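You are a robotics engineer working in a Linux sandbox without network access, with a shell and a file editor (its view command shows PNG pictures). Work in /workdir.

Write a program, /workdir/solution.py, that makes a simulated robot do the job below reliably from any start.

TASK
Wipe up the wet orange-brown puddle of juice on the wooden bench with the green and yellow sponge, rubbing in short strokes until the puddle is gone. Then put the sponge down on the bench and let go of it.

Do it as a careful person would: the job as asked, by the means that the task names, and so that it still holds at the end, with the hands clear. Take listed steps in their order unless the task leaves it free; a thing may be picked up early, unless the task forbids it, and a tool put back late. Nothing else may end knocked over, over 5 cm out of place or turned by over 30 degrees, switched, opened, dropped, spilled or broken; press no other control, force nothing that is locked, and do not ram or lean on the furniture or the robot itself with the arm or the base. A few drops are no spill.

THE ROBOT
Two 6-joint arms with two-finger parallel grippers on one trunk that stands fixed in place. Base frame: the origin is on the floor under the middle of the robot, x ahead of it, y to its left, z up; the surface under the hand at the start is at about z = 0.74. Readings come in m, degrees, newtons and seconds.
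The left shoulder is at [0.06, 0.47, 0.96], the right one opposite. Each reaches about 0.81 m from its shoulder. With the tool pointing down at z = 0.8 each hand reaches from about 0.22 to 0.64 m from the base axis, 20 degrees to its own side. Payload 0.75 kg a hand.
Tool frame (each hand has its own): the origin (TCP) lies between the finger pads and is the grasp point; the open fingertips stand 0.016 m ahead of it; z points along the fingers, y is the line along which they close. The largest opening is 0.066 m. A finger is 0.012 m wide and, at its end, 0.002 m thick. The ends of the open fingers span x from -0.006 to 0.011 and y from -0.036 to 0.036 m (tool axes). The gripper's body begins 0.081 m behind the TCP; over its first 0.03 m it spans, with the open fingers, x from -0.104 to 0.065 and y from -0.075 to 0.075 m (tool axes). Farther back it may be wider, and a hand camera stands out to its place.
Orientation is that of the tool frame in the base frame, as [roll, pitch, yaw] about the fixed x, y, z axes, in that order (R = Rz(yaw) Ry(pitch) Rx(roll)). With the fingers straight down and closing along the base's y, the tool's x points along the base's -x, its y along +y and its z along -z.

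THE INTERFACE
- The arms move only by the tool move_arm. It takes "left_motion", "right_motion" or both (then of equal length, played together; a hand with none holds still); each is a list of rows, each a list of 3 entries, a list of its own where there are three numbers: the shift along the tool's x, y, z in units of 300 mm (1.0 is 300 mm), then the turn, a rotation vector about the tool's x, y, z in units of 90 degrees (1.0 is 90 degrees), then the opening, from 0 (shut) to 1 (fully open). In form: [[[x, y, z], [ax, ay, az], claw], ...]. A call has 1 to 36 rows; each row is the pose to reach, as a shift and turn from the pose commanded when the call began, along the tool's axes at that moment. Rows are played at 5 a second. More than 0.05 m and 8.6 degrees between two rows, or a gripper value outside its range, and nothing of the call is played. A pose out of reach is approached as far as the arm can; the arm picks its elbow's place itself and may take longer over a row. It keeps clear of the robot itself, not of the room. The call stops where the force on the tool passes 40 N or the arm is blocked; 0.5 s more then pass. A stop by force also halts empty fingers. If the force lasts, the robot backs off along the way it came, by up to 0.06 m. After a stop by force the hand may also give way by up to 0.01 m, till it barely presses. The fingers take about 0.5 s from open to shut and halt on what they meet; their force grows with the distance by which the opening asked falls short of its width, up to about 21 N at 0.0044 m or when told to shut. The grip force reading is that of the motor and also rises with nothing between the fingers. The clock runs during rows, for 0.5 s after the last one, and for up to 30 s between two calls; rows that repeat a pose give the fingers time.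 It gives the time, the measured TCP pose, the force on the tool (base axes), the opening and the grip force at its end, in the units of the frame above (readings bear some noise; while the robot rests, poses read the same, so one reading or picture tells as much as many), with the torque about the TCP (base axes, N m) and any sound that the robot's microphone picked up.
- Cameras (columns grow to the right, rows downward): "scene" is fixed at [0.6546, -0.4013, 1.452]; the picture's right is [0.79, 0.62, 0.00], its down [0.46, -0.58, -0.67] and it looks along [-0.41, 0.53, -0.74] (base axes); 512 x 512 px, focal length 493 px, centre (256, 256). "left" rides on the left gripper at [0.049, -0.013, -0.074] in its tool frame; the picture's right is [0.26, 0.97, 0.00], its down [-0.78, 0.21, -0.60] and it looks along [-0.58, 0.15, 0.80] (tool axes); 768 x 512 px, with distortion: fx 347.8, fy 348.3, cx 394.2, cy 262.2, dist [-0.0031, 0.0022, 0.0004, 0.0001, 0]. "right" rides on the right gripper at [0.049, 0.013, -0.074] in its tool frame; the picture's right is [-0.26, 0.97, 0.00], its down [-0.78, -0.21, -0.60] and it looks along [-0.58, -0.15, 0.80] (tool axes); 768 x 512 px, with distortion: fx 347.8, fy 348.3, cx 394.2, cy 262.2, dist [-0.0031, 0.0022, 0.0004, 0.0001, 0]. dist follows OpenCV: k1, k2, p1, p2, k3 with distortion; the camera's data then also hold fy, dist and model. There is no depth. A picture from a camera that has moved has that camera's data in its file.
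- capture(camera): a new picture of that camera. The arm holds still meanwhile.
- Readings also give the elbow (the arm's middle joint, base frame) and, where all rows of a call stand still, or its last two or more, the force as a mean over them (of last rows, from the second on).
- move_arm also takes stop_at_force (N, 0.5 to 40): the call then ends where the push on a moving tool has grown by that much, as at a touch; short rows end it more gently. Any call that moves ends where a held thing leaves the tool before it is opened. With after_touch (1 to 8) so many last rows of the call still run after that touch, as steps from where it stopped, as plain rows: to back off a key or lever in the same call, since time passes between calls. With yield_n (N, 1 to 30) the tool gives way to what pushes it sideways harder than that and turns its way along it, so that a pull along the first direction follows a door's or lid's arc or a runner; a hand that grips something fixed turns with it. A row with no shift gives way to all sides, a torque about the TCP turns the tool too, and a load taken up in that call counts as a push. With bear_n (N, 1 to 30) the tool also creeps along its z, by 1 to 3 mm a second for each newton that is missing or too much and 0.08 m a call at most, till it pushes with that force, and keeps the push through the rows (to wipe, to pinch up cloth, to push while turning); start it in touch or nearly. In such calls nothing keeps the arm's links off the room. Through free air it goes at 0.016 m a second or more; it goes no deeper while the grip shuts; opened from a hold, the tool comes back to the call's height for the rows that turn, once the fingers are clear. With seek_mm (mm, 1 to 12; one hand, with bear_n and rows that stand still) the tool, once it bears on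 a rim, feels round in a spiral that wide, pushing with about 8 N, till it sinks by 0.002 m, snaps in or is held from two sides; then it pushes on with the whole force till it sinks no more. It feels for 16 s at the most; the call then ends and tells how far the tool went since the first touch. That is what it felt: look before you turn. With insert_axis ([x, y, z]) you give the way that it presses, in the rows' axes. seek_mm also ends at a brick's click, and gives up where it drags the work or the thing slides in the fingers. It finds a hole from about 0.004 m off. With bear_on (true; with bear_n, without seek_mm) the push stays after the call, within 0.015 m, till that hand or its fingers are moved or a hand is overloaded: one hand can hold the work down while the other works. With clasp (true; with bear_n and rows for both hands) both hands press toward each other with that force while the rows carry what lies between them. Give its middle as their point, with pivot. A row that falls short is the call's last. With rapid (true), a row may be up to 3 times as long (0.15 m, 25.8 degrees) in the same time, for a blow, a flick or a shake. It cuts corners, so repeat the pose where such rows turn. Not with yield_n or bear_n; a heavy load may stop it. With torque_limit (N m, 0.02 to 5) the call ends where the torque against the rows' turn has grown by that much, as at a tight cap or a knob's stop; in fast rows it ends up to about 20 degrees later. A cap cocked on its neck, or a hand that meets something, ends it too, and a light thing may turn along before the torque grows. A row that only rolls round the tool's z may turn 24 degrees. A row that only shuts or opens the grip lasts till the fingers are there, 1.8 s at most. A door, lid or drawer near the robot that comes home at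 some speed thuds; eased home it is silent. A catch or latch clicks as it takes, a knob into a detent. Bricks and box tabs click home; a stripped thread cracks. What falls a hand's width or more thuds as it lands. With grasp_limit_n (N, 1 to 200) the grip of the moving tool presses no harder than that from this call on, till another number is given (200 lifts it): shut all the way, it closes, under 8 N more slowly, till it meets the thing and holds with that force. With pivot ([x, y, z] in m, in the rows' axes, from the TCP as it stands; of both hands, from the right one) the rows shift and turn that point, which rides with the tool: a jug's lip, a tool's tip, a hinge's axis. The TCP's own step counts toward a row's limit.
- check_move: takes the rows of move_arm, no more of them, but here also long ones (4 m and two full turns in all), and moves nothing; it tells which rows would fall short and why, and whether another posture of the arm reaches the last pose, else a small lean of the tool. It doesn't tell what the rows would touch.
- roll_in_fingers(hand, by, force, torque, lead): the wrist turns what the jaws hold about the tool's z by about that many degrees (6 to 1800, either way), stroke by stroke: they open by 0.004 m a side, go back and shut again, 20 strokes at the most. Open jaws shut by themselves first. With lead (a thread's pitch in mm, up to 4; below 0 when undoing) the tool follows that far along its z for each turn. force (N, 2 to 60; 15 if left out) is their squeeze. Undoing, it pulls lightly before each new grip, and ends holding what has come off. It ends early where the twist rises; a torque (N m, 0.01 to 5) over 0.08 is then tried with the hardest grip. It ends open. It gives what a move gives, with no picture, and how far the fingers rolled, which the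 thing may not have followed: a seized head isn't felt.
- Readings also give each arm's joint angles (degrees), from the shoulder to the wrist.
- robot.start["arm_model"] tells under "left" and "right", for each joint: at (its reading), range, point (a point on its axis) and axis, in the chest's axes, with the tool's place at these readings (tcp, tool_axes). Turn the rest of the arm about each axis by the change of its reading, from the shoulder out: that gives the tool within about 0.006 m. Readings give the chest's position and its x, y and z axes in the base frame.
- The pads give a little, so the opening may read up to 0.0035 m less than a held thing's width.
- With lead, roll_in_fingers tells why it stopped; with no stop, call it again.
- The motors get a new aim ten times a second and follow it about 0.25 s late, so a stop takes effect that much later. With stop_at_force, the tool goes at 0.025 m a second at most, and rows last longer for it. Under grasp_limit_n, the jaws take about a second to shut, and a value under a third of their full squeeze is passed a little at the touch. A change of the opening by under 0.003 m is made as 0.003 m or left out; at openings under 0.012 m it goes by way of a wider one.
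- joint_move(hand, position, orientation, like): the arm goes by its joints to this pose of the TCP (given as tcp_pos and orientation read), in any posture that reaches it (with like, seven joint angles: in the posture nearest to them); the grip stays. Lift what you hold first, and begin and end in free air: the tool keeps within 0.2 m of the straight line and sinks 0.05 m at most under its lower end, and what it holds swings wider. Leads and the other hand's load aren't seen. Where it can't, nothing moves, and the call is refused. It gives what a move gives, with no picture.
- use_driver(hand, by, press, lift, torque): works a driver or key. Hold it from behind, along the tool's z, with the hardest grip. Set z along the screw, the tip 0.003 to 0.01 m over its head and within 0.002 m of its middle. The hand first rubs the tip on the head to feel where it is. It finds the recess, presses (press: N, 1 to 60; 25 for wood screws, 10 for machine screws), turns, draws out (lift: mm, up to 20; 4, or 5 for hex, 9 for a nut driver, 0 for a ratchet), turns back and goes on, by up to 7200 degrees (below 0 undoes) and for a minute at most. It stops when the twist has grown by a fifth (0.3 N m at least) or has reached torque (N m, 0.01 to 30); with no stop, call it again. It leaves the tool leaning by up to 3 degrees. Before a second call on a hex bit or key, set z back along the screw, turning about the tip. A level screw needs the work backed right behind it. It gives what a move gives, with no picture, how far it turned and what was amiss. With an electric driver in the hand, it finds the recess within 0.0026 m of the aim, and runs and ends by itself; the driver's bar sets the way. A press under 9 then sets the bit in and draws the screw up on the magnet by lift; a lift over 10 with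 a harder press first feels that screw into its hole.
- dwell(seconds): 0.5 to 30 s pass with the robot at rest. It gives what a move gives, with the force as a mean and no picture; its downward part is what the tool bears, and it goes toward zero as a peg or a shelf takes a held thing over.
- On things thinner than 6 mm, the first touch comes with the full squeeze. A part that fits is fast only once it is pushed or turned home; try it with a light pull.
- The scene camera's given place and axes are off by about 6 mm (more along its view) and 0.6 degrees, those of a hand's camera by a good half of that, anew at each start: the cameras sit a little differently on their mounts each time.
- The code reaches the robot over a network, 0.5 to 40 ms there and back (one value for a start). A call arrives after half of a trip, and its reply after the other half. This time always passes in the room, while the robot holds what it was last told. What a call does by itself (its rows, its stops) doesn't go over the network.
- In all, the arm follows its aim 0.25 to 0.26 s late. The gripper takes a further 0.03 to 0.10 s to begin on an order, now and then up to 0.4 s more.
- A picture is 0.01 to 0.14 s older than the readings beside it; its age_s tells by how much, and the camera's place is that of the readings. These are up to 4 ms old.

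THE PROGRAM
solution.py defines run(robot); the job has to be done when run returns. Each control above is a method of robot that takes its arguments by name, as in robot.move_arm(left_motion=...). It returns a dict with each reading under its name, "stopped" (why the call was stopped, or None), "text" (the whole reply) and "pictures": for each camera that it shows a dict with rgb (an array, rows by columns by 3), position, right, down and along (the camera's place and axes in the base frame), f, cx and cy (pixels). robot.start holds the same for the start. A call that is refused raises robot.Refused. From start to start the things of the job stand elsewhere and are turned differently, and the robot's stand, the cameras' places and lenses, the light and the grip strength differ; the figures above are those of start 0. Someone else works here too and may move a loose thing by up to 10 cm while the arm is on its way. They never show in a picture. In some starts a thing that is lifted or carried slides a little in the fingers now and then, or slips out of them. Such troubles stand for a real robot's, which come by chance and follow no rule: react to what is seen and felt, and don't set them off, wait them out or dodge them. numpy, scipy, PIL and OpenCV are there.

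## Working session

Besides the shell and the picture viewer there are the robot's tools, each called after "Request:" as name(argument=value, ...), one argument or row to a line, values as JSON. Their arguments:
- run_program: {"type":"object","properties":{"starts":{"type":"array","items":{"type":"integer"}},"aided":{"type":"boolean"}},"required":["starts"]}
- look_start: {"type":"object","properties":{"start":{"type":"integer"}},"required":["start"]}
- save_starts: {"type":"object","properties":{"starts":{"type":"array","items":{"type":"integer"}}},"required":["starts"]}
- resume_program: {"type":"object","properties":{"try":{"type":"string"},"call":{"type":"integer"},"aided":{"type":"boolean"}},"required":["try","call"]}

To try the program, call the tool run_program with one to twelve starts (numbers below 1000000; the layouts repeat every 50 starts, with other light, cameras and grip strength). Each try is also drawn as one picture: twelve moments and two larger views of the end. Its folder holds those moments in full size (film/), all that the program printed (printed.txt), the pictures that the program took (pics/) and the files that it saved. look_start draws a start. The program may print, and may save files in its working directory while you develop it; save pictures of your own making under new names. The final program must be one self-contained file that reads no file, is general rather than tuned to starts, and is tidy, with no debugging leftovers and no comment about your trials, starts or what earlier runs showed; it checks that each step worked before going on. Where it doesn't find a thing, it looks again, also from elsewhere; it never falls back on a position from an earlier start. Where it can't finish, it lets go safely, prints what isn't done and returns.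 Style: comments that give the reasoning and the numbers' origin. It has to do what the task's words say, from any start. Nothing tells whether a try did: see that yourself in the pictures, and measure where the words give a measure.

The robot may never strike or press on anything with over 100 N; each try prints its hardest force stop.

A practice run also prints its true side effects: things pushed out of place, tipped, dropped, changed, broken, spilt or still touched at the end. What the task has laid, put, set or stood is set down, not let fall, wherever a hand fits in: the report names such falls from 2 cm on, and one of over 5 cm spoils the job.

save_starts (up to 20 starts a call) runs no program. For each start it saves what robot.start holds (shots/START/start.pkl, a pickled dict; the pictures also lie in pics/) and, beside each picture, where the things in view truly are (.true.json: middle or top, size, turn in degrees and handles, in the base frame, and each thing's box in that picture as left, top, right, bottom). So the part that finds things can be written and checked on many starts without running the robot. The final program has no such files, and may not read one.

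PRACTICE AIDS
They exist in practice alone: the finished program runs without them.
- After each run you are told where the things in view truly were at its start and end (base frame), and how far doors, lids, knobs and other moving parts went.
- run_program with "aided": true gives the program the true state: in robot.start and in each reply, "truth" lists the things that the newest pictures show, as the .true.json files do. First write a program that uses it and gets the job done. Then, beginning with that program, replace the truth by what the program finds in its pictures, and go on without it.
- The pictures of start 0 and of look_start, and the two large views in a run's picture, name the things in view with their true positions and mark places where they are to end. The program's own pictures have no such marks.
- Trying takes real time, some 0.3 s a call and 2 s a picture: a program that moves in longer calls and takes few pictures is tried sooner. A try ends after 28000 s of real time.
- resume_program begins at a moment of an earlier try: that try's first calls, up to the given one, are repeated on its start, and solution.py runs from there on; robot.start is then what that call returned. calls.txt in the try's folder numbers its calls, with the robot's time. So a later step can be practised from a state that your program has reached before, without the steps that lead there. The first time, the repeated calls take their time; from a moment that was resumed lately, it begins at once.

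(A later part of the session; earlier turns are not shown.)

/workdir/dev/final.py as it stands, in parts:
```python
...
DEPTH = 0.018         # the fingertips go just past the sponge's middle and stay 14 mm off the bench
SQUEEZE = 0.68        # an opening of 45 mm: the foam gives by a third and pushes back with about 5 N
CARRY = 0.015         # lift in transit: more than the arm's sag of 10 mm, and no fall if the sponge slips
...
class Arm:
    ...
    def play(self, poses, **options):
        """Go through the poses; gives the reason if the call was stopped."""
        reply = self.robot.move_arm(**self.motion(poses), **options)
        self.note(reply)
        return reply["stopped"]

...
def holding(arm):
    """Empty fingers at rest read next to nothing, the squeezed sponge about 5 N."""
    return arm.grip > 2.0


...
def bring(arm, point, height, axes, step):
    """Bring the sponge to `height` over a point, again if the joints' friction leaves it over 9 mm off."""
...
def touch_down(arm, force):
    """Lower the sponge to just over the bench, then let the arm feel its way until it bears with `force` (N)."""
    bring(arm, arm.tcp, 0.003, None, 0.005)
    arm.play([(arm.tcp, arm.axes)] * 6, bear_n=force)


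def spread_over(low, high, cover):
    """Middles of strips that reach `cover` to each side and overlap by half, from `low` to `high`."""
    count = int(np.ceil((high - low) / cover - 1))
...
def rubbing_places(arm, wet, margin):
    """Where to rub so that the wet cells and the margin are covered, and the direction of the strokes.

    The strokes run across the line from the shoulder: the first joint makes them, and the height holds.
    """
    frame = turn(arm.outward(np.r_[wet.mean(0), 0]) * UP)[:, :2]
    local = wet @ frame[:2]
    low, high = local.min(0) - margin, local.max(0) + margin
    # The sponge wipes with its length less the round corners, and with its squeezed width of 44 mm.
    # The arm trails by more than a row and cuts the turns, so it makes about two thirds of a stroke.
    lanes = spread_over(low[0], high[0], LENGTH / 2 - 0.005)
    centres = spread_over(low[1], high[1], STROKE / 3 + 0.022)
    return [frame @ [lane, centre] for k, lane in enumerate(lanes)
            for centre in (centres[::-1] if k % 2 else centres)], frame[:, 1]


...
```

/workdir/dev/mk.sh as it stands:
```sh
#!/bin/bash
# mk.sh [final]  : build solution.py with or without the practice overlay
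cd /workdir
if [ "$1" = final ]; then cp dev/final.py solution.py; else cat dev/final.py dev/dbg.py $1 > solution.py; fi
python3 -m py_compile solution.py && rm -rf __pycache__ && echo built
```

View /workdir/dev/a.png

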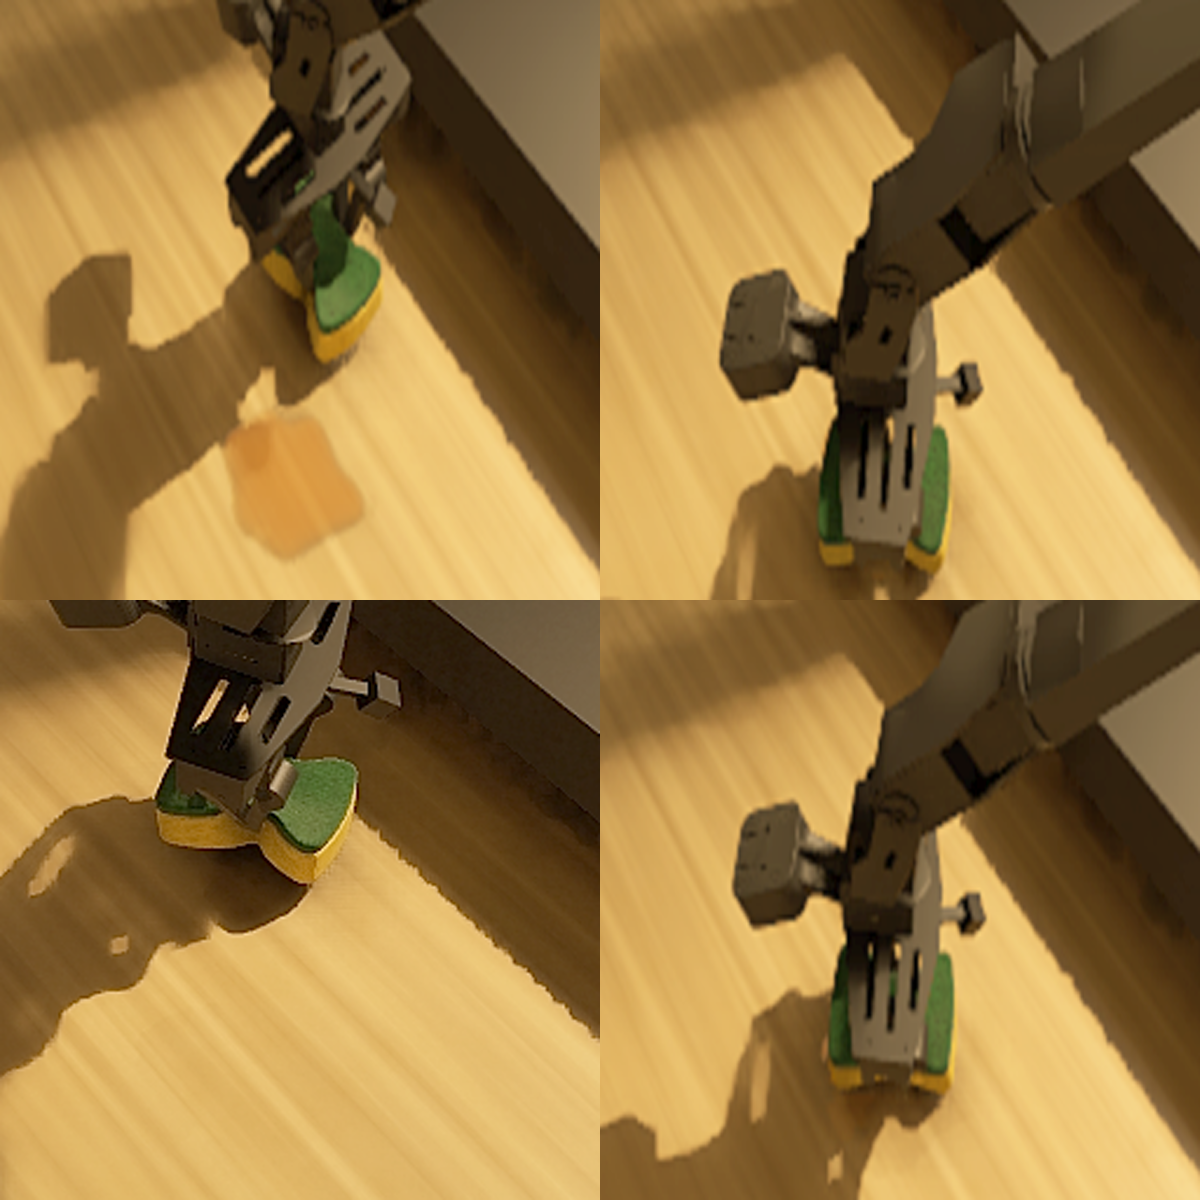

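```bash
cd /workdir && python3 - <<'E'
p='dev/final.py'
s=open(p).read()
def rep(a,b):
    global s
    assert s.count(a)==1,(a,s.count(a))
    s=s.replace(a,b)
rep("SQUEEZE = 0.68        # an opening of 45 mm: the foam gives by a third and pushes back with about 5 N",
    "SQUEEZE = 0.5         # an opening of 33 mm: the foam gives by half and pushes back with about 9 N")
rep('"""Empty fingers at rest read next to nothing, the squeezed sponge about 5 N."""',
    '"""Empty fingers at rest read next to nothing, the squeezed sponge about 9 N."""')
rep("""    bring(arm, arm.tcp, 0.003, None, 0.005)
    arm.play([(arm.tcp, arm.axes)] * 6, bear_n=force)
""","""    bring(arm, arm.tcp, 0.003, None, 0.005)
    for _ in range(5):  # the joints' friction may hold the arm up for some seconds
        arm.play([(arm.tcp, arm.axes)] * 6, bear_n=force)
        if arm.tcp[2] < arm.rest_z + 0.003:
            return
""")
rep("    # The sponge wipes with its length less the round corners, and with its squeezed width of 44 mm.\n",
    "    # The sponge wipes with its length less the round corners; pinched at its waist, it counts as 44 mm wide.\n")
open(p,'w').write(s)
E
dev/mk.sh
```

```text
built
```

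Request:
run_program(
  starts=[39,54,58,66,81,82,83,77,70,64],
)

```text
start 39: the program ran to its end; ended at 121 s after 106 calls; force stops 0; side effects: none; picture: runs/018_start39/film.png
truly, at the start (base frame, m): sponge middle [0.391, -0.172, 0.756]; work bench top [0.685, 0.37, 0.74], turned -90.0 degrees; right key socket middle [0.445, 0.296, 0.747], slid to -0.0 (shut 0.0, open 0.0); end key socket middle [0.463, 0.297, 0.747], slid to -0.0 (shut 0.0, open 0.0); down key socket middle [0.444, 0.315, 0.747], slid to -0.0 (shut 0.0, open 0.0); up key socket middle [0.462, 0.316, 0.747], slid to -0.0 (shut 0.0, open 0.0); left key socket middle [0.443, 0.334, 0.747], slid to -0.0 (shut 0.0, open 0.0); shift key socket middle [0.461, 0.342, 0.747], slid to -0.0 (shut 0.0, open 0.0); ctrl key socket middle [0.442, 0.353, 0.747], slid to -0.0 (shut 0.0, open 0.0); fn key socket middle [0.441, 0.372, 0.747], slid to -0.0 (shut 0.0, open 0.0); quote key socket middle [0.479, 0.359, 0.747], slid to -0.0 (shut 0.0, open 0.0); slash key socket middle [0.46, 0.368, 0.747], slid to -0.0 (shut 0.0, open 0.0); semicolon key socket middle [0.478, 0.378, 0.747], slid to -0.0 (shut 0.0, open 0.0); alt key socket middle [0.44, 0.391, 0.747], slid to -0.0 (shut 0.0, open 0.0); dot key socket middle [0.459, 0.387, 0.747], slid to -0.0 (shut 0.0, open 0.0); letter l key socket middle [0.477, 0.397, 0.747], slid to -0.0 (shut 0.0, open 0.0)
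truly, at the end (base frame, m): sponge middle [0.306, 0.002, 0.756]; left key socket middle [0.443, 0.334, 0.747], slid to -0.0 (shut 0.0, open 0.0); down key socket middle [0.444, 0.315, 0.747], slid to -0.0 (shut 0.0, open 0.0); right key socket middle [0.445, 0.296, 0.747], slid to -0.0 (shut 0.0, open 0.0); shift key socket middle [0.461, 0.342, 0.747], slid to -0.0 (shut 0.0, open 0.0); up key socket middle [0.462, 0.316, 0.747], slid to -0.0 (shut 0.0, open 0.0); end key socket middle [0.463, 0.297, 0.747], slid to -0.0 (shut 0.0, open 0.0); enter key socket middle [0.481, 0.329, 0.747], slid to -0.0 (shut 0.0, open 0.0); page down key socket middle [0.482, 0.298, 0.747], slid to -0.0 (shut 0.0, open 0.0); half-built keyboard middle [0.475, 0.44, 0.75], turned -87.0 degrees; close bracket key socket middle [0.499, 0.346, 0.747], slid to -0.0 (shut 0.0, open 0.0); backslash key socket middle [0.5, 0.322, 0.747], slid to -0.0 (shut 0.0, open 0.0); page up key socket middle [0.501, 0.299, 0.747], slid to -0.0 (shut 0.0, open 0.0); back key socket middle [0.519, 0.328, 0.747], slid to -0.0 (shut 0.0, open 0.0); home key socket middle [0.52, 0.3, 0.747], slid to -0.0 (shut 0.0, open 0.0); red key switch middle [0.592, 0.385, 0.749], turned -96.0 degrees
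truly, parts that move: right key socket slides from 0 (shut) to 0 (open) mm: -0 at the start, -0 to -0 on the way, -0 at the end; end key socket slides from 0 (shut) to 0 (open) mm: -0 at the start, -0 to -0 on the way, -0 at the end; down key socket slides from 0 (shut) to 0 (open) mm: -0 at the start, -0 to -0 on the way, -0 at the end; up key socket slides from 0 (shut) to 0 (open) mm: -0 at the start, -0 to -0 on the way, -0 at the end; left key socket slides from 0 (shut) to 0 (open) mm: -0 at the start, -0 to -0 on the way, -0 at the end; shift key socket slides from 0 (shut) to 0 (open) mm: -0 at the start, -0 to -0 on the way, -0 at the end; ctrl key socket slides from 0 (shut) to 0 (open) mm: -0 at the start, -0 to -0 on the way, -0 at the end; fn key socket slides from 0 (shut) to 0 (open) mm: -0 at the start, -0 to -0 on the way, -0 at the end

start 54: the program ran to its end; ended at 84 s after 66 calls; force stops 0; side effects: none; picture: runs/018_start54/film.png
truly, at the start (base frame, m): sponge middle [0.289, -0.04, 0.756]; work bench top [0.785, 0.37, 0.74], turned -90.0 degrees; right key socket middle [0.545, 0.296, 0.747], slid to -0.0 (shut 0.0, open 0.0); down key socket middle [0.544, 0.315, 0.747], slid to -0.0 (shut 0.0, open 0.0); left key socket middle [0.543, 0.334, 0.747], slid to -0.0 (shut 0.0, open 0.0); end key socket middle [0.564, 0.297, 0.747], slid to -0.0 (shut 0.0, open 0.0); up key socket middle [0.563, 0.316, 0.747], slid to -0.0 (shut 0.0, open 0.0); ctrl key socket middle [0.542, 0.353, 0.747], slid to -0.0 (shut 0.0, open 0.0); page down key socket middle [0.583, 0.298, 0.747], slid to -0.0 (shut 0.0, open 0.0); shift key socket middle [0.561, 0.342, 0.747], slid to -0.0 (shut 0.0, open 0.0); fn key socket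 middle [0.541, 0.371, 0.747], slid to -0.0 (shut 0.0, open 0.0); enter key socket middle [0.581, 0.328, 0.747], slid to -0.0 (shut 0.0, open 0.0); slash key socket middle [0.56, 0.368, 0.747], slid to -0.0 (shut 0.0, open 0.0); alt key socket middle [0.54, 0.39, 0.747], slid to -0.0 (shut 0.0, open 0.0); page up key socket middle [0.601, 0.299, 0.747], slid to -0.0 (shut 0.0, open 0.0); backslash key socket middle [0.6, 0.322, 0.747], slid to -0.0 (shut 0.0, open 0.0)
truly, at the end (base frame, m): sponge middle [0.301, -0.004, 0.756]; work bench top [0.785, 0.37, 0.74], turned -90.0 degrees; ctrl key socket middle [0.542, 0.353, 0.747], slid to -0.0 (shut 0.0, open 0.0); fn key socket middle [0.541, 0.371, 0.747], slid to -0.0 (shut 0.0, open 0.0); left key socket middle [0.543, 0.334, 0.747], slid to -0.0 (shut 0.0, open 0.0); down key socket middle [0.544, 0.315, 0.747], slid to -0.0 (shut 0.0, open 0.0); right key socket middle [0.545, 0.296, 0.747], slid to -0.0 (shut 0.0, open 0.0); slash key socket middle [0.56, 0.368, 0.747], slid to -0.0 (shut 0.0, open 0.0); shift key socket middle [0.561, 0.342, 0.747], slid to -0.0 (shut 0.0, open 0.0); up key socket middle [0.563, 0.316, 0.747], slid to -0.0 (shut 0.0, open 0.0); end key socket middle [0.564, 0.297, 0.747], slid to -0.0 (shut 0.0, open 0.0); quote key socket middle [0.579, 0.359, 0.747], slid to -0.0 (shut 0.0, open 0.0); semicolon key socket middle [0.578, 0.378, 0.747], slid to -0.0 (shut 0.0, open 0.0); enter key socket middle [0.581, 0.328, 0.747], slid to -0.0 (shut 0.0, open 0.0); page down key socket middle [0.583, 0.298, 0.747], slid to -0.0 (shut 0.0, open 0.0); half-built keyboard middle [0.575, 0.44, 0.75], turned -87.0 degrees
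truly, parts that move: right key socket slides from 0 (shut) to 0 (open) mm: -0 at the start, -0 to -0 on the way, -0 at the end; down key socket slides from 0 (shut) to 0 (open) mm: -0 at the start, -0 to -0 on the way, -0 at the end; left key socket slides from 0 (shut) to 0 (open) mm: -0 at the start, -0 to -0 on the way, -0 at the end; end key socket slides from 0 (shut) to 0 (open) mm: -0 at the start, -0 to -0 on the way, -0 at the end; up key socket slides from 0 (shut) to 0 (open) mm: -0 at the start, -0 to -0 on the way, -0 at the end; ctrl key socket slides from 0 (shut) to 0 (open) mm: -0 at the start, -0 to -0 on the way, -0 at the end; page down key socket slides from 0 (shut) to 0 (open) mm: -0 at the start, -0 to -0 on the way, -0 at the end; shift key socket slides from 0 (shut) to 0 (open) mm: -0 at the start, -0 to -0 on the way, -0 at the end

start 58: the program ran to its end; ended at 127 s after 112 calls; force stops 0; side effects: none; picture: runs/018_start58/film.png
truly, at the start (base frame, m): sponge middle [0.321, -0.268, 0.756]; work bench top [0.685, 0.32, 0.74], turned -90.0 degrees; right key socket middle [0.445, 0.246, 0.747], slid to -0.0 (shut 0.0, open 0.0); down key socket middle [0.444, 0.265, 0.747], slid to -0.0 (shut 0.0, open 0.0); end key socket middle [0.464, 0.247, 0.747], slid to -0.0 (shut 0.0, open 0.0); up key socket middle [0.463, 0.266, 0.747], slid to -0.0 (shut 0.0, open 0.0); page down key socket middle [0.483, 0.248, 0.747], slid to -0.0 (shut 0.0, open 0.0); page up key socket middle [0.501, 0.249, 0.747], slid to -0.0 (shut 0.0, open 0.0); enter key socket middle [0.481, 0.278, 0.747], slid to -0.0 (shut 0.0, open 0.0); backslash key socket middle [0.5, 0.272, 0.747], slid to -0.0 (shut 0.0, open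 0.0); home key socket middle [0.52, 0.25, 0.747], slid to -0.0 (shut 0.0, open 0.0); close bracket key socket middle [0.499, 0.296, 0.747], slid to -0.0 (shut 0.0, open 0.0); back key socket middle [0.519, 0.278, 0.747], slid to -0.0 (shut 0.0, open 0.0); equals key socket middle [0.517, 0.307, 0.747], slid to -0.0 (shut 0.0, open 0.0); minus key socket middle [0.516, 0.325, 0.747], slid to -0.0 (shut 0.0, open 0.0); half-built keyboard middle [0.475, 0.39, 0.75], turned -87.0 degrees
truly, at the end (base frame, m): sponge middle [0.3, -0.031, 0.756]; work bench top [0.685, 0.32, 0.74], turned -90.0 degrees; ctrl key socket middle [0.442, 0.303, 0.747], slid to -0.0 (shut 0.0, open 0.0); left key socket middle [0.443, 0.284, 0.747], slid to -0.0 (shut 0.0, open 0.0); down key socket middle [0.444, 0.265, 0.747], slid to -0.0 (shut 0.0, open 0.0); letter keycap middle [0.471, 0.461, 0.768], turned -90.0 degrees; shift key socket middle [0.461, 0.292, 0.747], slid to -0.0 (shut 0.0, open 0.0); half-built keyboard middle [0.475, 0.39, 0.75], turned -87.0 degrees; right key socket middle [0.445, 0.246, 0.747], slid to -0.0 (shut 0.0, open 0.0); letter keycap middle [0.47, 0.48, 0.768], turned -90.0 degrees; quote key socket middle [0.479, 0.309, 0.747], slid to -0.0 (shut 0.0, open 0.0); up key socket middle [0.463, 0.266, 0.747], slid to -0.0 (shut 0.0, open 0.0); letter keycap middle [0.49, 0.467, 0.768], turned -90.0 degrees; letter keycap middle [0.469, 0.499, 0.768], turned -90.0 degrees; enter key socket middle [0.481, 0.278, 0.747], slid to -0.0 (shut 0.0, open 0.0); end key socket middle [0.464, 0.247, 0.747], slid to -0.0 (shut 0.0, open 0.0)
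truly, parts that move: right key socket slides from 0 (shut) to 0 (open) mm: -0 at the start, -0 to -0 on the way, -0 at the end; down key socket slides from 0 (shut) to 0 (open) mm: -0 at the start, -0 to -0 on the way, -0 at the end; end key socket slides from 0 (shut) to 0 (open) mm: -0 at the start, -0 to -0 on the way, -0 at the end; up key socket slides from 0 (shut) to 0 (open) mm: -0 at the start, -0 to -0 on the way, -0 at the end; page down key socket slides from 0 (shut) to 0 (open) mm: -0 at the start, -0 to -0 on the way, -0 at the end; page up key socket slides from 0 (shut) to 0 (open) mm: -0 at the start, -0 to -0 on the way, -0 at the end; enter key socket slides from 0 (shut) to 0 (open) mm: -0 at the start, -0 to -0 on the way, -0 at the end; backslash key socket slides from 0 (shut) to 0 (open) mm: -0 at the start, -0 to -0 on the way, -0 at the end

start 66: the program ran to its end; ended at 134 s after 110 calls; force stops 0; side effects: none; picture: runs/018_start66/film.png
truly, at the start (base frame, m): sponge middle [0.328, -0.154, 0.756]; work bench top [0.735, 0.32, 0.74], turned -90.0 degrees; right key socket middle [0.495, 0.246, 0.747], slid to -0.0 (shut 0.0, open 0.0); down key socket middle [0.494, 0.265, 0.747], slid to -0.0 (shut 0.0, open 0.0); end key socket middle [0.514, 0.247, 0.747], slid to -0.0 (shut 0.0, open 0.0); left key socket middle [0.493, 0.284, 0.747], slid to -0.0 (shut 0.0, open 0.0); up key socket middle [0.513, 0.266, 0.747], slid to -0.0 (shut 0.0, open 0.0); page down key socket middle [0.533, 0.248, 0.747], slid to -0.0 (shut 0.0, open 0.0); shift key socket middle [0.511, 0.292, 0.747], slid to -0.0 (shut 0.0, open 0.0); page up key socket middle [0.551, 0.249, 0.747], slid to -0.0 (shut 0.0,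 open 0.0); enter key socket middle [0.531, 0.278, 0.747], slid to -0.0 (shut 0.0, open 0.0); backslash key socket middle [0.55, 0.272, 0.747], slid to -0.0 (shut 0.0, open 0.0); home key socket middle [0.57, 0.25, 0.747], slid to -0.0 (shut 0.0, open 0.0); quote key socket middle [0.529, 0.309, 0.747], slid to -0.0 (shut 0.0, open 0.0); close bracket key socket middle [0.549, 0.296, 0.747], slid to -0.0 (shut 0.0, open 0.0); back key socket middle [0.569, 0.278, 0.747], slid to -0.0 (shut 0.0, open 0.0)
truly, at the end (base frame, m): sponge middle [0.305, -0.005, 0.756]; work bench top [0.735, 0.32, 0.74], turned -90.0 degrees; ctrl key socket middle [0.492, 0.303, 0.747], slid to -0.0 (shut 0.0, open 0.0); left key socket middle [0.493, 0.284, 0.747], slid to -0.0 (shut 0.0, open 0.0); slash key socket middle [0.51, 0.318, 0.747], slid to -0.0 (shut 0.0, open 0.0); down key socket middle [0.494, 0.265, 0.747], slid to -0.0 (shut 0.0, open 0.0); shift key socket middle [0.511, 0.292, 0.747], slid to -0.0 (shut 0.0, open 0.0); right key socket middle [0.495, 0.246, 0.747], slid to -0.0 (shut 0.0, open 0.0); half-built keyboard middle [0.525, 0.39, 0.75], turned -87.0 degrees; up key socket middle [0.513, 0.266, 0.747], slid to -0.0 (shut 0.0, open 0.0); quote key socket middle [0.529, 0.309, 0.747], slid to -0.0 (shut 0.0, open 0.0); end key socket middle [0.514, 0.247, 0.747], slid to -0.0 (shut 0.0, open 0.0); enter key socket middle [0.531, 0.278, 0.747], slid to -0.0 (shut 0.0, open 0.0); open bracket key socket middle [0.548, 0.315, 0.747], slid to -0.0 (shut 0.0, open 0.0); page down key socket middle [0.533, 0.248, 0.747], slid to -0.0 (shut 0.0, open 0.0); close bracket key socket middle [0.549, 0.296, 0.747], slid to -0.0 (shut 0.0, open 0.0)
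truly, parts that move: right key socket slides from 0 (shut) to 0 (open) mm: -0 at the start, -0 to -0 on the way, -0 at the end; down key socket slides from 0 (shut) to 0 (open) mm: -0 at the start, -0 to -0 on the way, -0 at the end; end key socket slides from 0 (shut) to 0 (open) mm: -0 at the start, -0 to -0 on the way, -0 at the end; left key socket slides from 0 (shut) to 0 (open) mm: -0 at the start, -0 to -0 on the way, -0 at the end; up key socket slides from 0 (shut) to 0 (open) mm: -0 at the start, -0 to -0 on the way, -0 at the end; page down key socket slides from 0 (shut) to 0 (open) mm: -0 at the start, -0 to -0 on the way, -0 at the end; shift key socket slides from 0 (shut) to 0 (open) mm: -0 at the start, -0 to -0 on the way, -0 at the end; page up key socket slides from 0 (shut) to 0 (open) mm: -0 at the start, -0 to -0 on the way, -0 at the end

start 81: the program ran to its end; ended at 79 s after 62 calls; force stops 0; side effects: none; picture: runs/018_start81/film.png
truly, at the start (base frame, m): sponge middle [0.275, 0.106, 0.756]; work bench top [0.685, 0.42, 0.74], turned -90.0 degrees; right key socket middle [0.445, 0.346, 0.747], slid to -0.0 (shut 0.0, open 0.0); down key socket middle [0.444, 0.365, 0.747], slid to -0.0 (shut 0.0, open 0.0); end key socket middle [0.464, 0.347, 0.747], slid to -0.0 (shut 0.0, open 0.0); up key socket middle [0.463, 0.366, 0.747], slid to -0.0 (shut 0.0, open 0.0); left key socket middle [0.443, 0.384, 0.747], slid to -0.0 (shut 0.0, open 0.0); page down key socket middle [0.483, 0.348, 0.747], slid to -0.0 (shut 0.0, open 0.0); shift key socket middle [0.461, 0.392, 0.747], slid to -0.0 (shut 0.0, open 0.0); ctrl key socket middle [0.442, 0.403, 0.747], slid to -0.0 (shut 0.0, open 0.0);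 enter key socket middle [0.481, 0.378, 0.747], slid to -0.0 (shut 0.0, open 0.0); page up key socket middle [0.502, 0.349, 0.747], slid to -0.0 (shut 0.0, open 0.0); backslash key socket middle [0.5, 0.372, 0.747], slid to -0.0 (shut 0.0, open 0.0); fn key socket middle [0.441, 0.422, 0.747], slid to -0.0 (shut 0.0, open 0.0); slash key socket middle [0.46, 0.418, 0.747], slid to -0.0 (shut 0.0, open 0.0); quote key socket middle [0.479, 0.409, 0.747], slid to -0.0 (shut 0.0, open 0.0)
truly, at the end (base frame, m): sponge middle [0.303, -0.003, 0.756]; work bench top [0.685, 0.42, 0.74], turned -90.0 degrees; down key socket middle [0.444, 0.365, 0.747], slid to -0.0 (shut 0.0, open 0.0); left key socket middle [0.443, 0.384, 0.747], slid to -0.0 (shut 0.0, open 0.0); right key socket middle [0.445, 0.346, 0.747], slid to -0.0 (shut 0.0, open 0.0); ctrl key socket middle [0.442, 0.403, 0.747], slid to -0.0 (shut 0.0, open 0.0); fn key socket middle [0.441, 0.422, 0.747], slid to -0.0 (shut 0.0, open 0.0); alt key socket middle [0.44, 0.44, 0.747], slid to -0.0 (shut 0.0, open 0.0); up key socket middle [0.463, 0.366, 0.747], slid to -0.0 (shut 0.0, open 0.0); shift key socket middle [0.461, 0.392, 0.747], slid to -0.0 (shut 0.0, open 0.0); end key socket middle [0.464, 0.347, 0.747], slid to -0.0 (shut 0.0, open 0.0); slash key socket middle [0.46, 0.418, 0.747], slid to -0.0 (shut 0.0, open 0.0); dot key socket middle [0.459, 0.437, 0.747], slid to -0.0 (shut 0.0, open 0.0); enter key socket middle [0.481, 0.378, 0.747], slid to -0.0 (shut 0.0, open 0.0); page down key socket middle [0.483, 0.348, 0.747], slid to -0.0 (shut 0.0, open 0.0); quote key socket middle [0.479, 0.409, 0.747], slid to -0.0 (shut 0.0, open 0.0)
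truly, parts that move: right key socket slides from 0 (shut) to 0 (open) mm: -0 at the start, -0 to -0 on the way, -0 at the end; down key socket slides from 0 (shut) to 0 (open) mm: -0 at the start, -0 to -0 on the way, -0 at the end; end key socket slides from 0 (shut) to 0 (open) mm: -0 at the start, -0 to -0 on the way, -0 at the end; up key socket slides from 0 (shut) to 0 (open) mm: -0 at the start, -0 to -0 on the way, -0 at the end; left key socket slides from 0 (shut) to 0 (open) mm: -0 at the start, -0 to -0 on the way, -0 at the end; page down key socket slides from 0 (shut) to 0 (open) mm: -0 at the start, -0 to -0 on the way, -0 at the end; shift key socket slides from 0 (shut) to 0 (open) mm: -0 at the start, -0 to -0 on the way, -0 at the end; ctrl key socket slides from 0 (shut) to 0 (open) mm: -0 at the start, -0 to -0 on the way, -0 at the end

start 82: the program ran to its end; ended at 125 s after 109 calls; force stops 0; side effects: none; picture: runs/018_start82/film.png
truly, at the start (base frame, m): sponge middle [0.385, -0.156, 0.756]; work bench top [0.735, 0.32, 0.74], turned -90.0 degrees; right key socket middle [0.495, 0.246, 0.747], slid to -0.0 (shut 0.0, open 0.0); down key socket middle [0.494, 0.265, 0.747], slid to -0.0 (shut 0.0, open 0.0); end key socket middle [0.514, 0.247, 0.747], slid to -0.0 (shut 0.0, open 0.0); up key socket middle [0.513, 0.266, 0.747], slid to -0.0 (shut 0.0, open 0.0); left key socket middle [0.493, 0.284, 0.747], slid to -0.0 (shut 0.0, open 0.0); page down key socket middle [0.533, 0.248, 0.747], slid to -0.0 (shut 0.0, open 0.0); ctrl key socket middle [0.492, 0.303, 0.747], slid to -0.0 (shut 0.0, open 0.0); page up key socket middle [0.551, 0.249, 0.747], slid to -0.0 (shut 0.0, open 0.0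); shift key socket middle [0.511, 0.292, 0.747], slid to -0.0 (shut 0.0, open 0.0); enter key socket middle [0.531, 0.278, 0.747], slid to -0.0 (shut 0.0, open 0.0); backslash key socket middle [0.55, 0.272, 0.747], slid to -0.0 (shut 0.0, open 0.0); fn key socket middle [0.491, 0.322, 0.747], slid to -0.0 (shut 0.0, open 0.0); home key socket middle [0.57, 0.25, 0.747], slid to -0.0 (shut 0.0, open 0.0); slash key socket middle [0.51, 0.318, 0.747], slid to -0.0 (shut 0.0, open 0.0)
truly, at the end (base frame, m): sponge middle [0.302, -0.003, 0.756]; work bench top [0.735, 0.32, 0.74], turned -90.0 degrees; left key socket middle [0.493, 0.284, 0.747], slid to -0.0 (shut 0.0, open 0.0); slash key socket middle [0.51, 0.318, 0.747], slid to -0.0 (shut 0.0, open 0.0); down key socket middle [0.494, 0.265, 0.747], slid to -0.0 (shut 0.0, open 0.0); shift key socket middle [0.511, 0.292, 0.747], slid to -0.0 (shut 0.0, open 0.0); letter keycap middle [0.521, 0.461, 0.768], turned -90.0 degrees; right key socket middle [0.495, 0.246, 0.747], slid to -0.0 (shut 0.0, open 0.0); half-built keyboard middle [0.525, 0.39, 0.75], turned -87.0 degrees; semicolon key socket middle [0.528, 0.328, 0.747], slid to -0.0 (shut 0.0, open 0.0); letter keycap middle [0.52, 0.48, 0.768], turned -90.0 degrees; up key socket middle [0.513, 0.266, 0.747], slid to -0.0 (shut 0.0, open 0.0); quote key socket middle [0.529, 0.309, 0.747], slid to -0.0 (shut 0.0, open 0.0); letter keycap middle [0.519, 0.499, 0.768], turned -90.0 degrees; end key socket middle [0.514, 0.247, 0.747], slid to -0.0 (shut 0.0, open 0.0); letter keycap middle [0.54, 0.467, 0.768], turned -90.0 degrees
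truly, parts that move: right key socket slides from 0 (shut) to 0 (open) mm: -0 at the start, -0 to -0 on the way, -0 at the end; down key socket slides from 0 (shut) to 0 (open) mm: -0 at the start, -0 to -0 on the way, -0 at the end; end key socket slides from 0 (shut) to 0 (open) mm: -0 at the start, -0 to -0 on the way, -0 at the end; up key socket slides from 0 (shut) to 0 (open) mm: -0 at the start, -0 to -0 on the way, -0 at the end; left key socket slides from 0 (shut) to 0 (open) mm: -0 at the start, -0 to -0 on the way, -0 at the end; page down key socket slides from 0 (shut) to 0 (open) mm: -0 at the start, -0 to -0 on the way, -0 at the end; ctrl key socket slides from 0 (shut) to 0 (open) mm: -0 at the start, -0 to -0 on the way, -0 at the end; page up key socket slides from 0 (shut) to 0 (open) mm: -0 at the start, -0 to -0 on the way, -0 at the end

start 83: the program ran to its end; ended at 129 s after 112 calls; force stops 0; side effects: none; picture: runs/018_start83/film.png
truly, at the start (base frame, m): sponge middle [0.454, -0.035, 0.756]; work bench top [0.685, 0.37, 0.74], turned -90.0 degrees; right key socket middle [0.445, 0.296, 0.747], slid to -0.0 (shut 0.0, open 0.0); down key socket middle [0.444, 0.315, 0.747], slid to -0.0 (shut 0.0, open 0.0); end key socket middle [0.464, 0.297, 0.747], slid to -0.0 (shut 0.0, open 0.0); left key socket middle [0.443, 0.334, 0.747], slid to -0.0 (shut 0.0, open 0.0); up key socket middle [0.463, 0.316, 0.747], slid to -0.0 (shut 0.0, open 0.0); ctrl key socket middle [0.442, 0.353, 0.747], slid to -0.0 (shut 0.0, open 0.0); page down key socket middle [0.483, 0.298, 0.747], slid to -0.0 (shut 0.0, open 0.0); shift key socket middle [0.461, 0.342, 0.747], slid to -0.0 (shut 0.0, open 0.0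); fn key socket middle [0.441, 0.372, 0.747], slid to -0.0 (shut 0.0, open 0.0); enter key socket middle [0.481, 0.328, 0.747], slid to -0.0 (shut 0.0, open 0.0); page up key socket middle [0.501, 0.299, 0.747], slid to -0.0 (shut 0.0, open 0.0); slash key socket middle [0.46, 0.368, 0.747], slid to -0.0 (shut 0.0, open 0.0); backslash key socket middle [0.5, 0.322, 0.747], slid to -0.0 (shut 0.0, open 0.0); alt key socket middle [0.44, 0.39, 0.747], slid to -0.0 (shut 0.0, open 0.0)
truly, at the end (base frame, m): sponge middle [0.306, 0.016, 0.756]; work bench top [0.685, 0.37, 0.74], turned -90.0 degrees; ctrl key socket middle [0.442, 0.353, 0.747], slid to -0.0 (shut 0.0, open 0.0); left key socket middle [0.443, 0.334, 0.747], slid to -0.0 (shut 0.0, open 0.0); down key socket middle [0.444, 0.315, 0.747], slid to -0.0 (shut 0.0, open 0.0); right key socket middle [0.445, 0.296, 0.747], slid to -0.0 (shut 0.0, open 0.0); slash key socket middle [0.46, 0.368, 0.747], slid to -0.0 (shut 0.0, open 0.0); shift key socket middle [0.461, 0.342, 0.747], slid to -0.0 (shut 0.0, open 0.0); up key socket middle [0.463, 0.316, 0.747], slid to -0.0 (shut 0.0, open 0.0); end key socket middle [0.464, 0.297, 0.747], slid to -0.0 (shut 0.0, open 0.0); quote key socket middle [0.479, 0.359, 0.747], slid to -0.0 (shut 0.0, open 0.0); enter key socket middle [0.481, 0.328, 0.747], slid to -0.0 (shut 0.0, open 0.0); page down key socket middle [0.483, 0.298, 0.747], slid to -0.0 (shut 0.0, open 0.0); half-built keyboard middle [0.475, 0.44, 0.75], turned -87.0 degrees; open bracket key socket middle [0.498, 0.365, 0.747], slid to -0.0 (shut 0.0, open 0.0); close bracket key socket middle [0.499, 0.346, 0.747], slid to -0.0 (shut 0.0, open 0.0)
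truly, parts that move: right key socket slides from 0 (shut) to 0 (open) mm: -0 at the start, -0 to -0 on the way, -0 at the end; down key socket slides from 0 (shut) to 0 (open) mm: -0 at the start, -0 to -0 on the way, -0 at the end; end key socket slides from 0 (shut) to 0 (open) mm: -0 at the start, -0 to -0 on the way, -0 at the end; left key socket slides from 0 (shut) to 0 (open) mm: -0 at the start, -0 to -0 on the way, -0 at the end; up key socket slides from 0 (shut) to 0 (open) mm: -0 at the start, -0 to -0 on the way, -0 at the end; ctrl key socket slides from 0 (shut) to 0 (open) mm: -0 at the start, -0 to -0 on the way, -0 at the end; page down key socket slides from 0 (shut) to 0 (open) mm: -0 at the start, -0 to -0 on the way, -0 at the end; shift key socket slides from 0 (shut) to 0 (open) mm: -0 at the start, -0 to -0 on the way, -0 at the end

start 77: the program ran to its end; ended at 148 s after 126 calls; force stops 0; side effects: none; picture: runs/018_start77/film.png
truly, at the start (base frame, m): sponge middle [0.262, -0.068, 0.756]; work bench top [0.685, 0.32, 0.74], turned -90.0 degrees; right key socket middle [0.445, 0.246, 0.747], slid to -0.0 (shut 0.0, open 0.0); down key socket middle [0.444, 0.265, 0.747], slid to -0.0 (shut 0.0, open 0.0); end key socket middle [0.464, 0.247, 0.747], slid to -0.0 (shut 0.0, open 0.0); left key socket middle [0.443, 0.284, 0.747], slid to -0.0 (shut 0.0, open 0.0); up key socket middle [0.463, 0.266, 0.747], slid to -0.0 (shut 0.0, open 0.0); page down key socket middle [0.483, 0.248, 0.747], slid to -0.0 (shut 0.0, open 0.0); shift key socket middle [0.461, 0.292, 0.747], slid to -0.0 (shut 0.0, open 0.0); enter key socket middle [0.481, 0.278, 0.747], slid to -0.0 (shut 0.0, open 0.0);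 page up key socket middle [0.501, 0.249, 0.747], slid to -0.0 (shut 0.0, open 0.0); backslash key socket middle [0.5, 0.272, 0.747], slid to -0.0 (shut 0.0, open 0.0); home key socket middle [0.52, 0.25, 0.747], slid to -0.0 (shut 0.0, open 0.0); quote key socket middle [0.479, 0.309, 0.747], slid to -0.0 (shut 0.0, open 0.0); close bracket key socket middle [0.499, 0.296, 0.747], slid to -0.0 (shut 0.0, open 0.0); back key socket middle [0.519, 0.278, 0.747], slid to -0.0 (shut 0.0, open 0.0)
truly, at the end (base frame, m): sponge middle [0.303, -0.007, 0.756]; work bench top [0.685, 0.32, 0.74], turned -90.0 degrees; fn key socket middle [0.441, 0.322, 0.747], slid to -0.0 (shut 0.0, open 0.0); ctrl key socket middle [0.442, 0.303, 0.747], slid to -0.0 (shut 0.0, open 0.0); left key socket middle [0.443, 0.284, 0.747], slid to -0.0 (shut 0.0, open 0.0); slash key socket middle [0.46, 0.318, 0.747], slid to -0.0 (shut 0.0, open 0.0); down key socket middle [0.444, 0.265, 0.747], slid to -0.0 (shut 0.0, open 0.0); shift key socket middle [0.461, 0.292, 0.747], slid to -0.0 (shut 0.0, open 0.0); letter keycap middle [0.471, 0.461, 0.768], turned -90.0 degrees; right key socket middle [0.445, 0.246, 0.747], slid to -0.0 (shut 0.0, open 0.0); semicolon key socket middle [0.478, 0.328, 0.747], slid to -0.0 (shut 0.0, open 0.0); half-built keyboard middle [0.475, 0.39, 0.75], turned -87.0 degrees; up key socket middle [0.463, 0.266, 0.747], slid to -0.0 (shut 0.0, open 0.0); quote key socket middle [0.479, 0.309, 0.747], slid to -0.0 (shut 0.0, open 0.0); letter keycap middle [0.47, 0.48, 0.768], turned -90.0 degrees; end key socket middle [0.464, 0.247, 0.747], slid to -0.0 (shut 0.0, open 0.0)
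truly, parts that move: right key socket slides from 0 (shut) to 0 (open) mm: -0 at the start, -0 to -0 on the way, -0 at the end; down key socket slides from 0 (shut) to 0 (open) mm: -0 at the start, -0 to -0 on the way, -0 at the end; end key socket slides from 0 (shut) to 0 (open) mm: -0 at the start, -0 to -0 on the way, -0 at the end; left key socket slides from 0 (shut) to 0 (open) mm: -0 at the start, -0 to -0 on the way, -0 at the end; up key socket slides from 0 (shut) to 0 (open) mm: -0 at the start, -0 to -0 on the way, -0 at the end; page down key socket slides from 0 (shut) to 0 (open) mm: -0 at the start, -0 to -0 on the way, -0 at the end; shift key socket slides from 0 (shut) to 0 (open) mm: -0 at the start, -0 to -0 on the way, -0 at the end; enter key socket slides from 0 (shut) to 0 (open) mm: -0 at the start, -0 to -0 on the way, -0 at the end

start 70: the program ran to its end; ended at 127 s after 108 calls; force stops 0; side effects: none; picture: runs/018_start70/film.png
truly, at the start (base frame, m): sponge middle [0.461, -0.153, 0.756]; work bench top [0.735, 0.37, 0.74], turned -90.0 degrees; right key socket middle [0.495, 0.296, 0.747], slid to -0.0 (shut 0.0, open 0.0); down key socket middle [0.494, 0.315, 0.747], slid to -0.0 (shut 0.0, open 0.0); end key socket middle [0.514, 0.297, 0.747], slid to -0.0 (shut 0.0, open 0.0); up key socket middle [0.513, 0.316, 0.747], slid to -0.0 (shut 0.0, open 0.0); left key socket middle [0.493, 0.334, 0.747], slid to -0.0 (shut 0.0, open 0.0); page down key socket middle [0.533, 0.298, 0.747], slid to -0.0 (shut 0.0, open 0.0); shift key socket middle [0.511, 0.342, 0.747], slid to -0.0 (shut 0.0, open 0.0); enter key socket middle [0.531, 0.328, 0.747], slid to -0.0 (shut 0.0, open 0.0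); ctrl key socket middle [0.492, 0.353, 0.747], slid to -0.0 (shut 0.0, open 0.0); page up key socket middle [0.551, 0.299, 0.747], slid to -0.0 (shut 0.0, open 0.0); backslash key socket middle [0.55, 0.322, 0.747], slid to -0.0 (shut 0.0, open 0.0); fn key socket middle [0.491, 0.372, 0.747], slid to -0.0 (shut 0.0, open 0.0); slash key socket middle [0.51, 0.368, 0.747], slid to -0.0 (shut 0.0, open 0.0); quote key socket middle [0.529, 0.359, 0.747], slid to -0.0 (shut 0.0, open 0.0)
truly, at the end (base frame, m): sponge middle [0.3, -0.013, 0.756]; work bench top [0.735, 0.37, 0.74], turned -90.0 degrees; ctrl key socket middle [0.492, 0.353, 0.747], slid to -0.0 (shut 0.0, open 0.0); left key socket middle [0.493, 0.334, 0.747], slid to -0.0 (shut 0.0, open 0.0); down key socket middle [0.494, 0.315, 0.747], slid to -0.0 (shut 0.0, open 0.0); right key socket middle [0.495, 0.296, 0.747], slid to -0.0 (shut 0.0, open 0.0); shift key socket middle [0.511, 0.342, 0.747], slid to -0.0 (shut 0.0, open 0.0); up key socket middle [0.513, 0.316, 0.747], slid to -0.0 (shut 0.0, open 0.0); end key socket middle [0.514, 0.297, 0.747], slid to -0.0 (shut 0.0, open 0.0); quote key socket middle [0.529, 0.359, 0.747], slid to -0.0 (shut 0.0, open 0.0); enter key socket middle [0.531, 0.328, 0.747], slid to -0.0 (shut 0.0, open 0.0); page down key socket middle [0.533, 0.298, 0.747], slid to -0.0 (shut 0.0, open 0.0); half-built keyboard middle [0.525, 0.44, 0.75], turned -87.0 degrees; close bracket key socket middle [0.549, 0.346, 0.747], slid to -0.0 (shut 0.0, open 0.0); backslash key socket middle [0.55, 0.322, 0.747], slid to -0.0 (shut 0.0, open 0.0); page up key socket middle [0.551, 0.299, 0.747], slid to -0.0 (shut 0.0, open 0.0)
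truly, parts that move: right key socket slides from 0 (shut) to 0 (open) mm: -0 at the start, -0 to -0 on the way, -0 at the end; down key socket slides from 0 (shut) to 0 (open) mm: -0 at the start, -0 to -0 on the way, -0 at the end; end key socket slides from 0 (shut) to 0 (open) mm: -0 at the start, -0 to -0 on the way, -0 at the end; up key socket slides from 0 (shut) to 0 (open) mm: -0 at the start, -0 to -0 on the way, -0 at the end; left key socket slides from 0 (shut) to 0 (open) mm: -0 at the start, -0 to -0 on the way, -0 at the end; page down key socket slides from 0 (shut) to 0 (open) mm: -0 at the start, -0 to -0 on the way, -0 at the end; shift key socket slides from 0 (shut) to 0 (open) mm: -0 at the start, -0 to -0 on the way, -0 at the end; enter key socket slides from 0 (shut) to 0 (open) mm: -0 at the start, -0 to -0 on the way, -0 at the end

start 64: the program ran to its end; ended at 123 s after 109 calls; force stops 0; side effects: none; picture: runs/018_start64/film.png
truly, at the start (base frame, m): sponge middle [0.408, -0.14, 0.756]; work bench top [0.685, 0.32, 0.74], turned -90.0 degrees; right key socket middle [0.445, 0.246, 0.747], slid to -0.0 (shut 0.0, open 0.0); end key socket middle [0.464, 0.247, 0.747], slid to -0.0 (shut 0.0, open 0.0); down key socket middle [0.444, 0.265, 0.747], slid to -0.0 (shut 0.0, open 0.0); up key socket middle [0.463, 0.266, 0.747], slid to -0.0 (shut 0.0, open 0.0); page down key socket middle [0.483, 0.248, 0.747], slid to -0.0 (shut 0.0, open 0.0); left key socket middle [0.443, 0.284, 0.747], slid to -0.0 (shut 0.0, open 0.0); page up key socket middle [0.501, 0.249, 0.747], slid to -0.0 (shut 0.0, open 0.0); ctrl key socket middle [0.442, 0.303, 0.747], slid to -0.0 (shut 0.0, open 0.0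); shift key socket middle [0.461, 0.292, 0.747], slid to -0.0 (shut 0.0, open 0.0); enter key socket middle [0.481, 0.278, 0.747], slid to -0.0 (shut 0.0, open 0.0); backslash key socket middle [0.5, 0.272, 0.747], slid to -0.0 (shut 0.0, open 0.0); home key socket middle [0.52, 0.25, 0.747], slid to -0.0 (shut 0.0, open 0.0); fn key socket middle [0.441, 0.322, 0.747], slid to -0.0 (shut 0.0, open 0.0); slash key socket middle [0.46, 0.318, 0.747], slid to -0.0 (shut 0.0, open 0.0)
truly, at the end (base frame, m): sponge middle [0.3, -0.051, 0.756]; work bench top [0.685, 0.32, 0.74], turned -90.0 degrees; half-built keyboard middle [0.475, 0.39, 0.75], turned -87.0 degrees; right key socket middle [0.445, 0.246, 0.747], slid to -0.0 (shut 0.0, open 0.0); up key socket middle [0.463, 0.266, 0.747], slid to -0.0 (shut 0.0, open 0.0); enter key socket middle [0.481, 0.278, 0.747], slid to -0.0 (shut 0.0, open 0.0); end key socket middle [0.464, 0.247, 0.747], slid to -0.0 (shut 0.0, open 0.0); page down key socket middle [0.483, 0.248, 0.747], slid to -0.0 (shut 0.0, open 0.0); backslash key socket middle [0.5, 0.272, 0.747], slid to -0.0 (shut 0.0, open 0.0); page up key socket middle [0.501, 0.249, 0.747], slid to -0.0 (shut 0.0, open 0.0); back key socket middle [0.519, 0.278, 0.747], slid to -0.0 (shut 0.0, open 0.0); home key socket middle [0.52, 0.25, 0.747], slid to -0.0 (shut 0.0, open 0.0); switch tray middle [0.61, 0.34, 0.749], turned -83.0 degrees; brown key switch middle [0.63, 0.306, 0.749], turned -74.0 degrees
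truly, parts that move: right key socket slides from 0 (shut) to 0 (open) mm: -0 at the start, -0 to -0 on the way, -0 at the end; end key socket slides from 0 (shut) to 0 (open) mm: -0 at the start, -0 to -0 on the way, -0 at the end; down key socket slides from 0 (shut) to 0 (open) mm: -0 at the start, -0 to -0 on the way, -0 at the end; up key socket slides from 0 (shut) to 0 (open) mm: -0 at the start, -0 to -0 on the way, -0 at the end; page down key socket slides from 0 (shut) to 0 (open) mm: -0 at the start, -0 to -0 on the way, -0 at the end; left key socket slides from 0 (shut) to 0 (open) mm: -0 at the start, -0 to -0 on the way, -0 at the end; page up key socket slides from 0 (shut) to 0 (open) mm: -0 at the start, -0 to -0 on the way, -0 at the end; ctrl key socket slides from 0 (shut) to 0 (open) mm: -0 at the start, -0 to -0 on the way, -0 at the end
```

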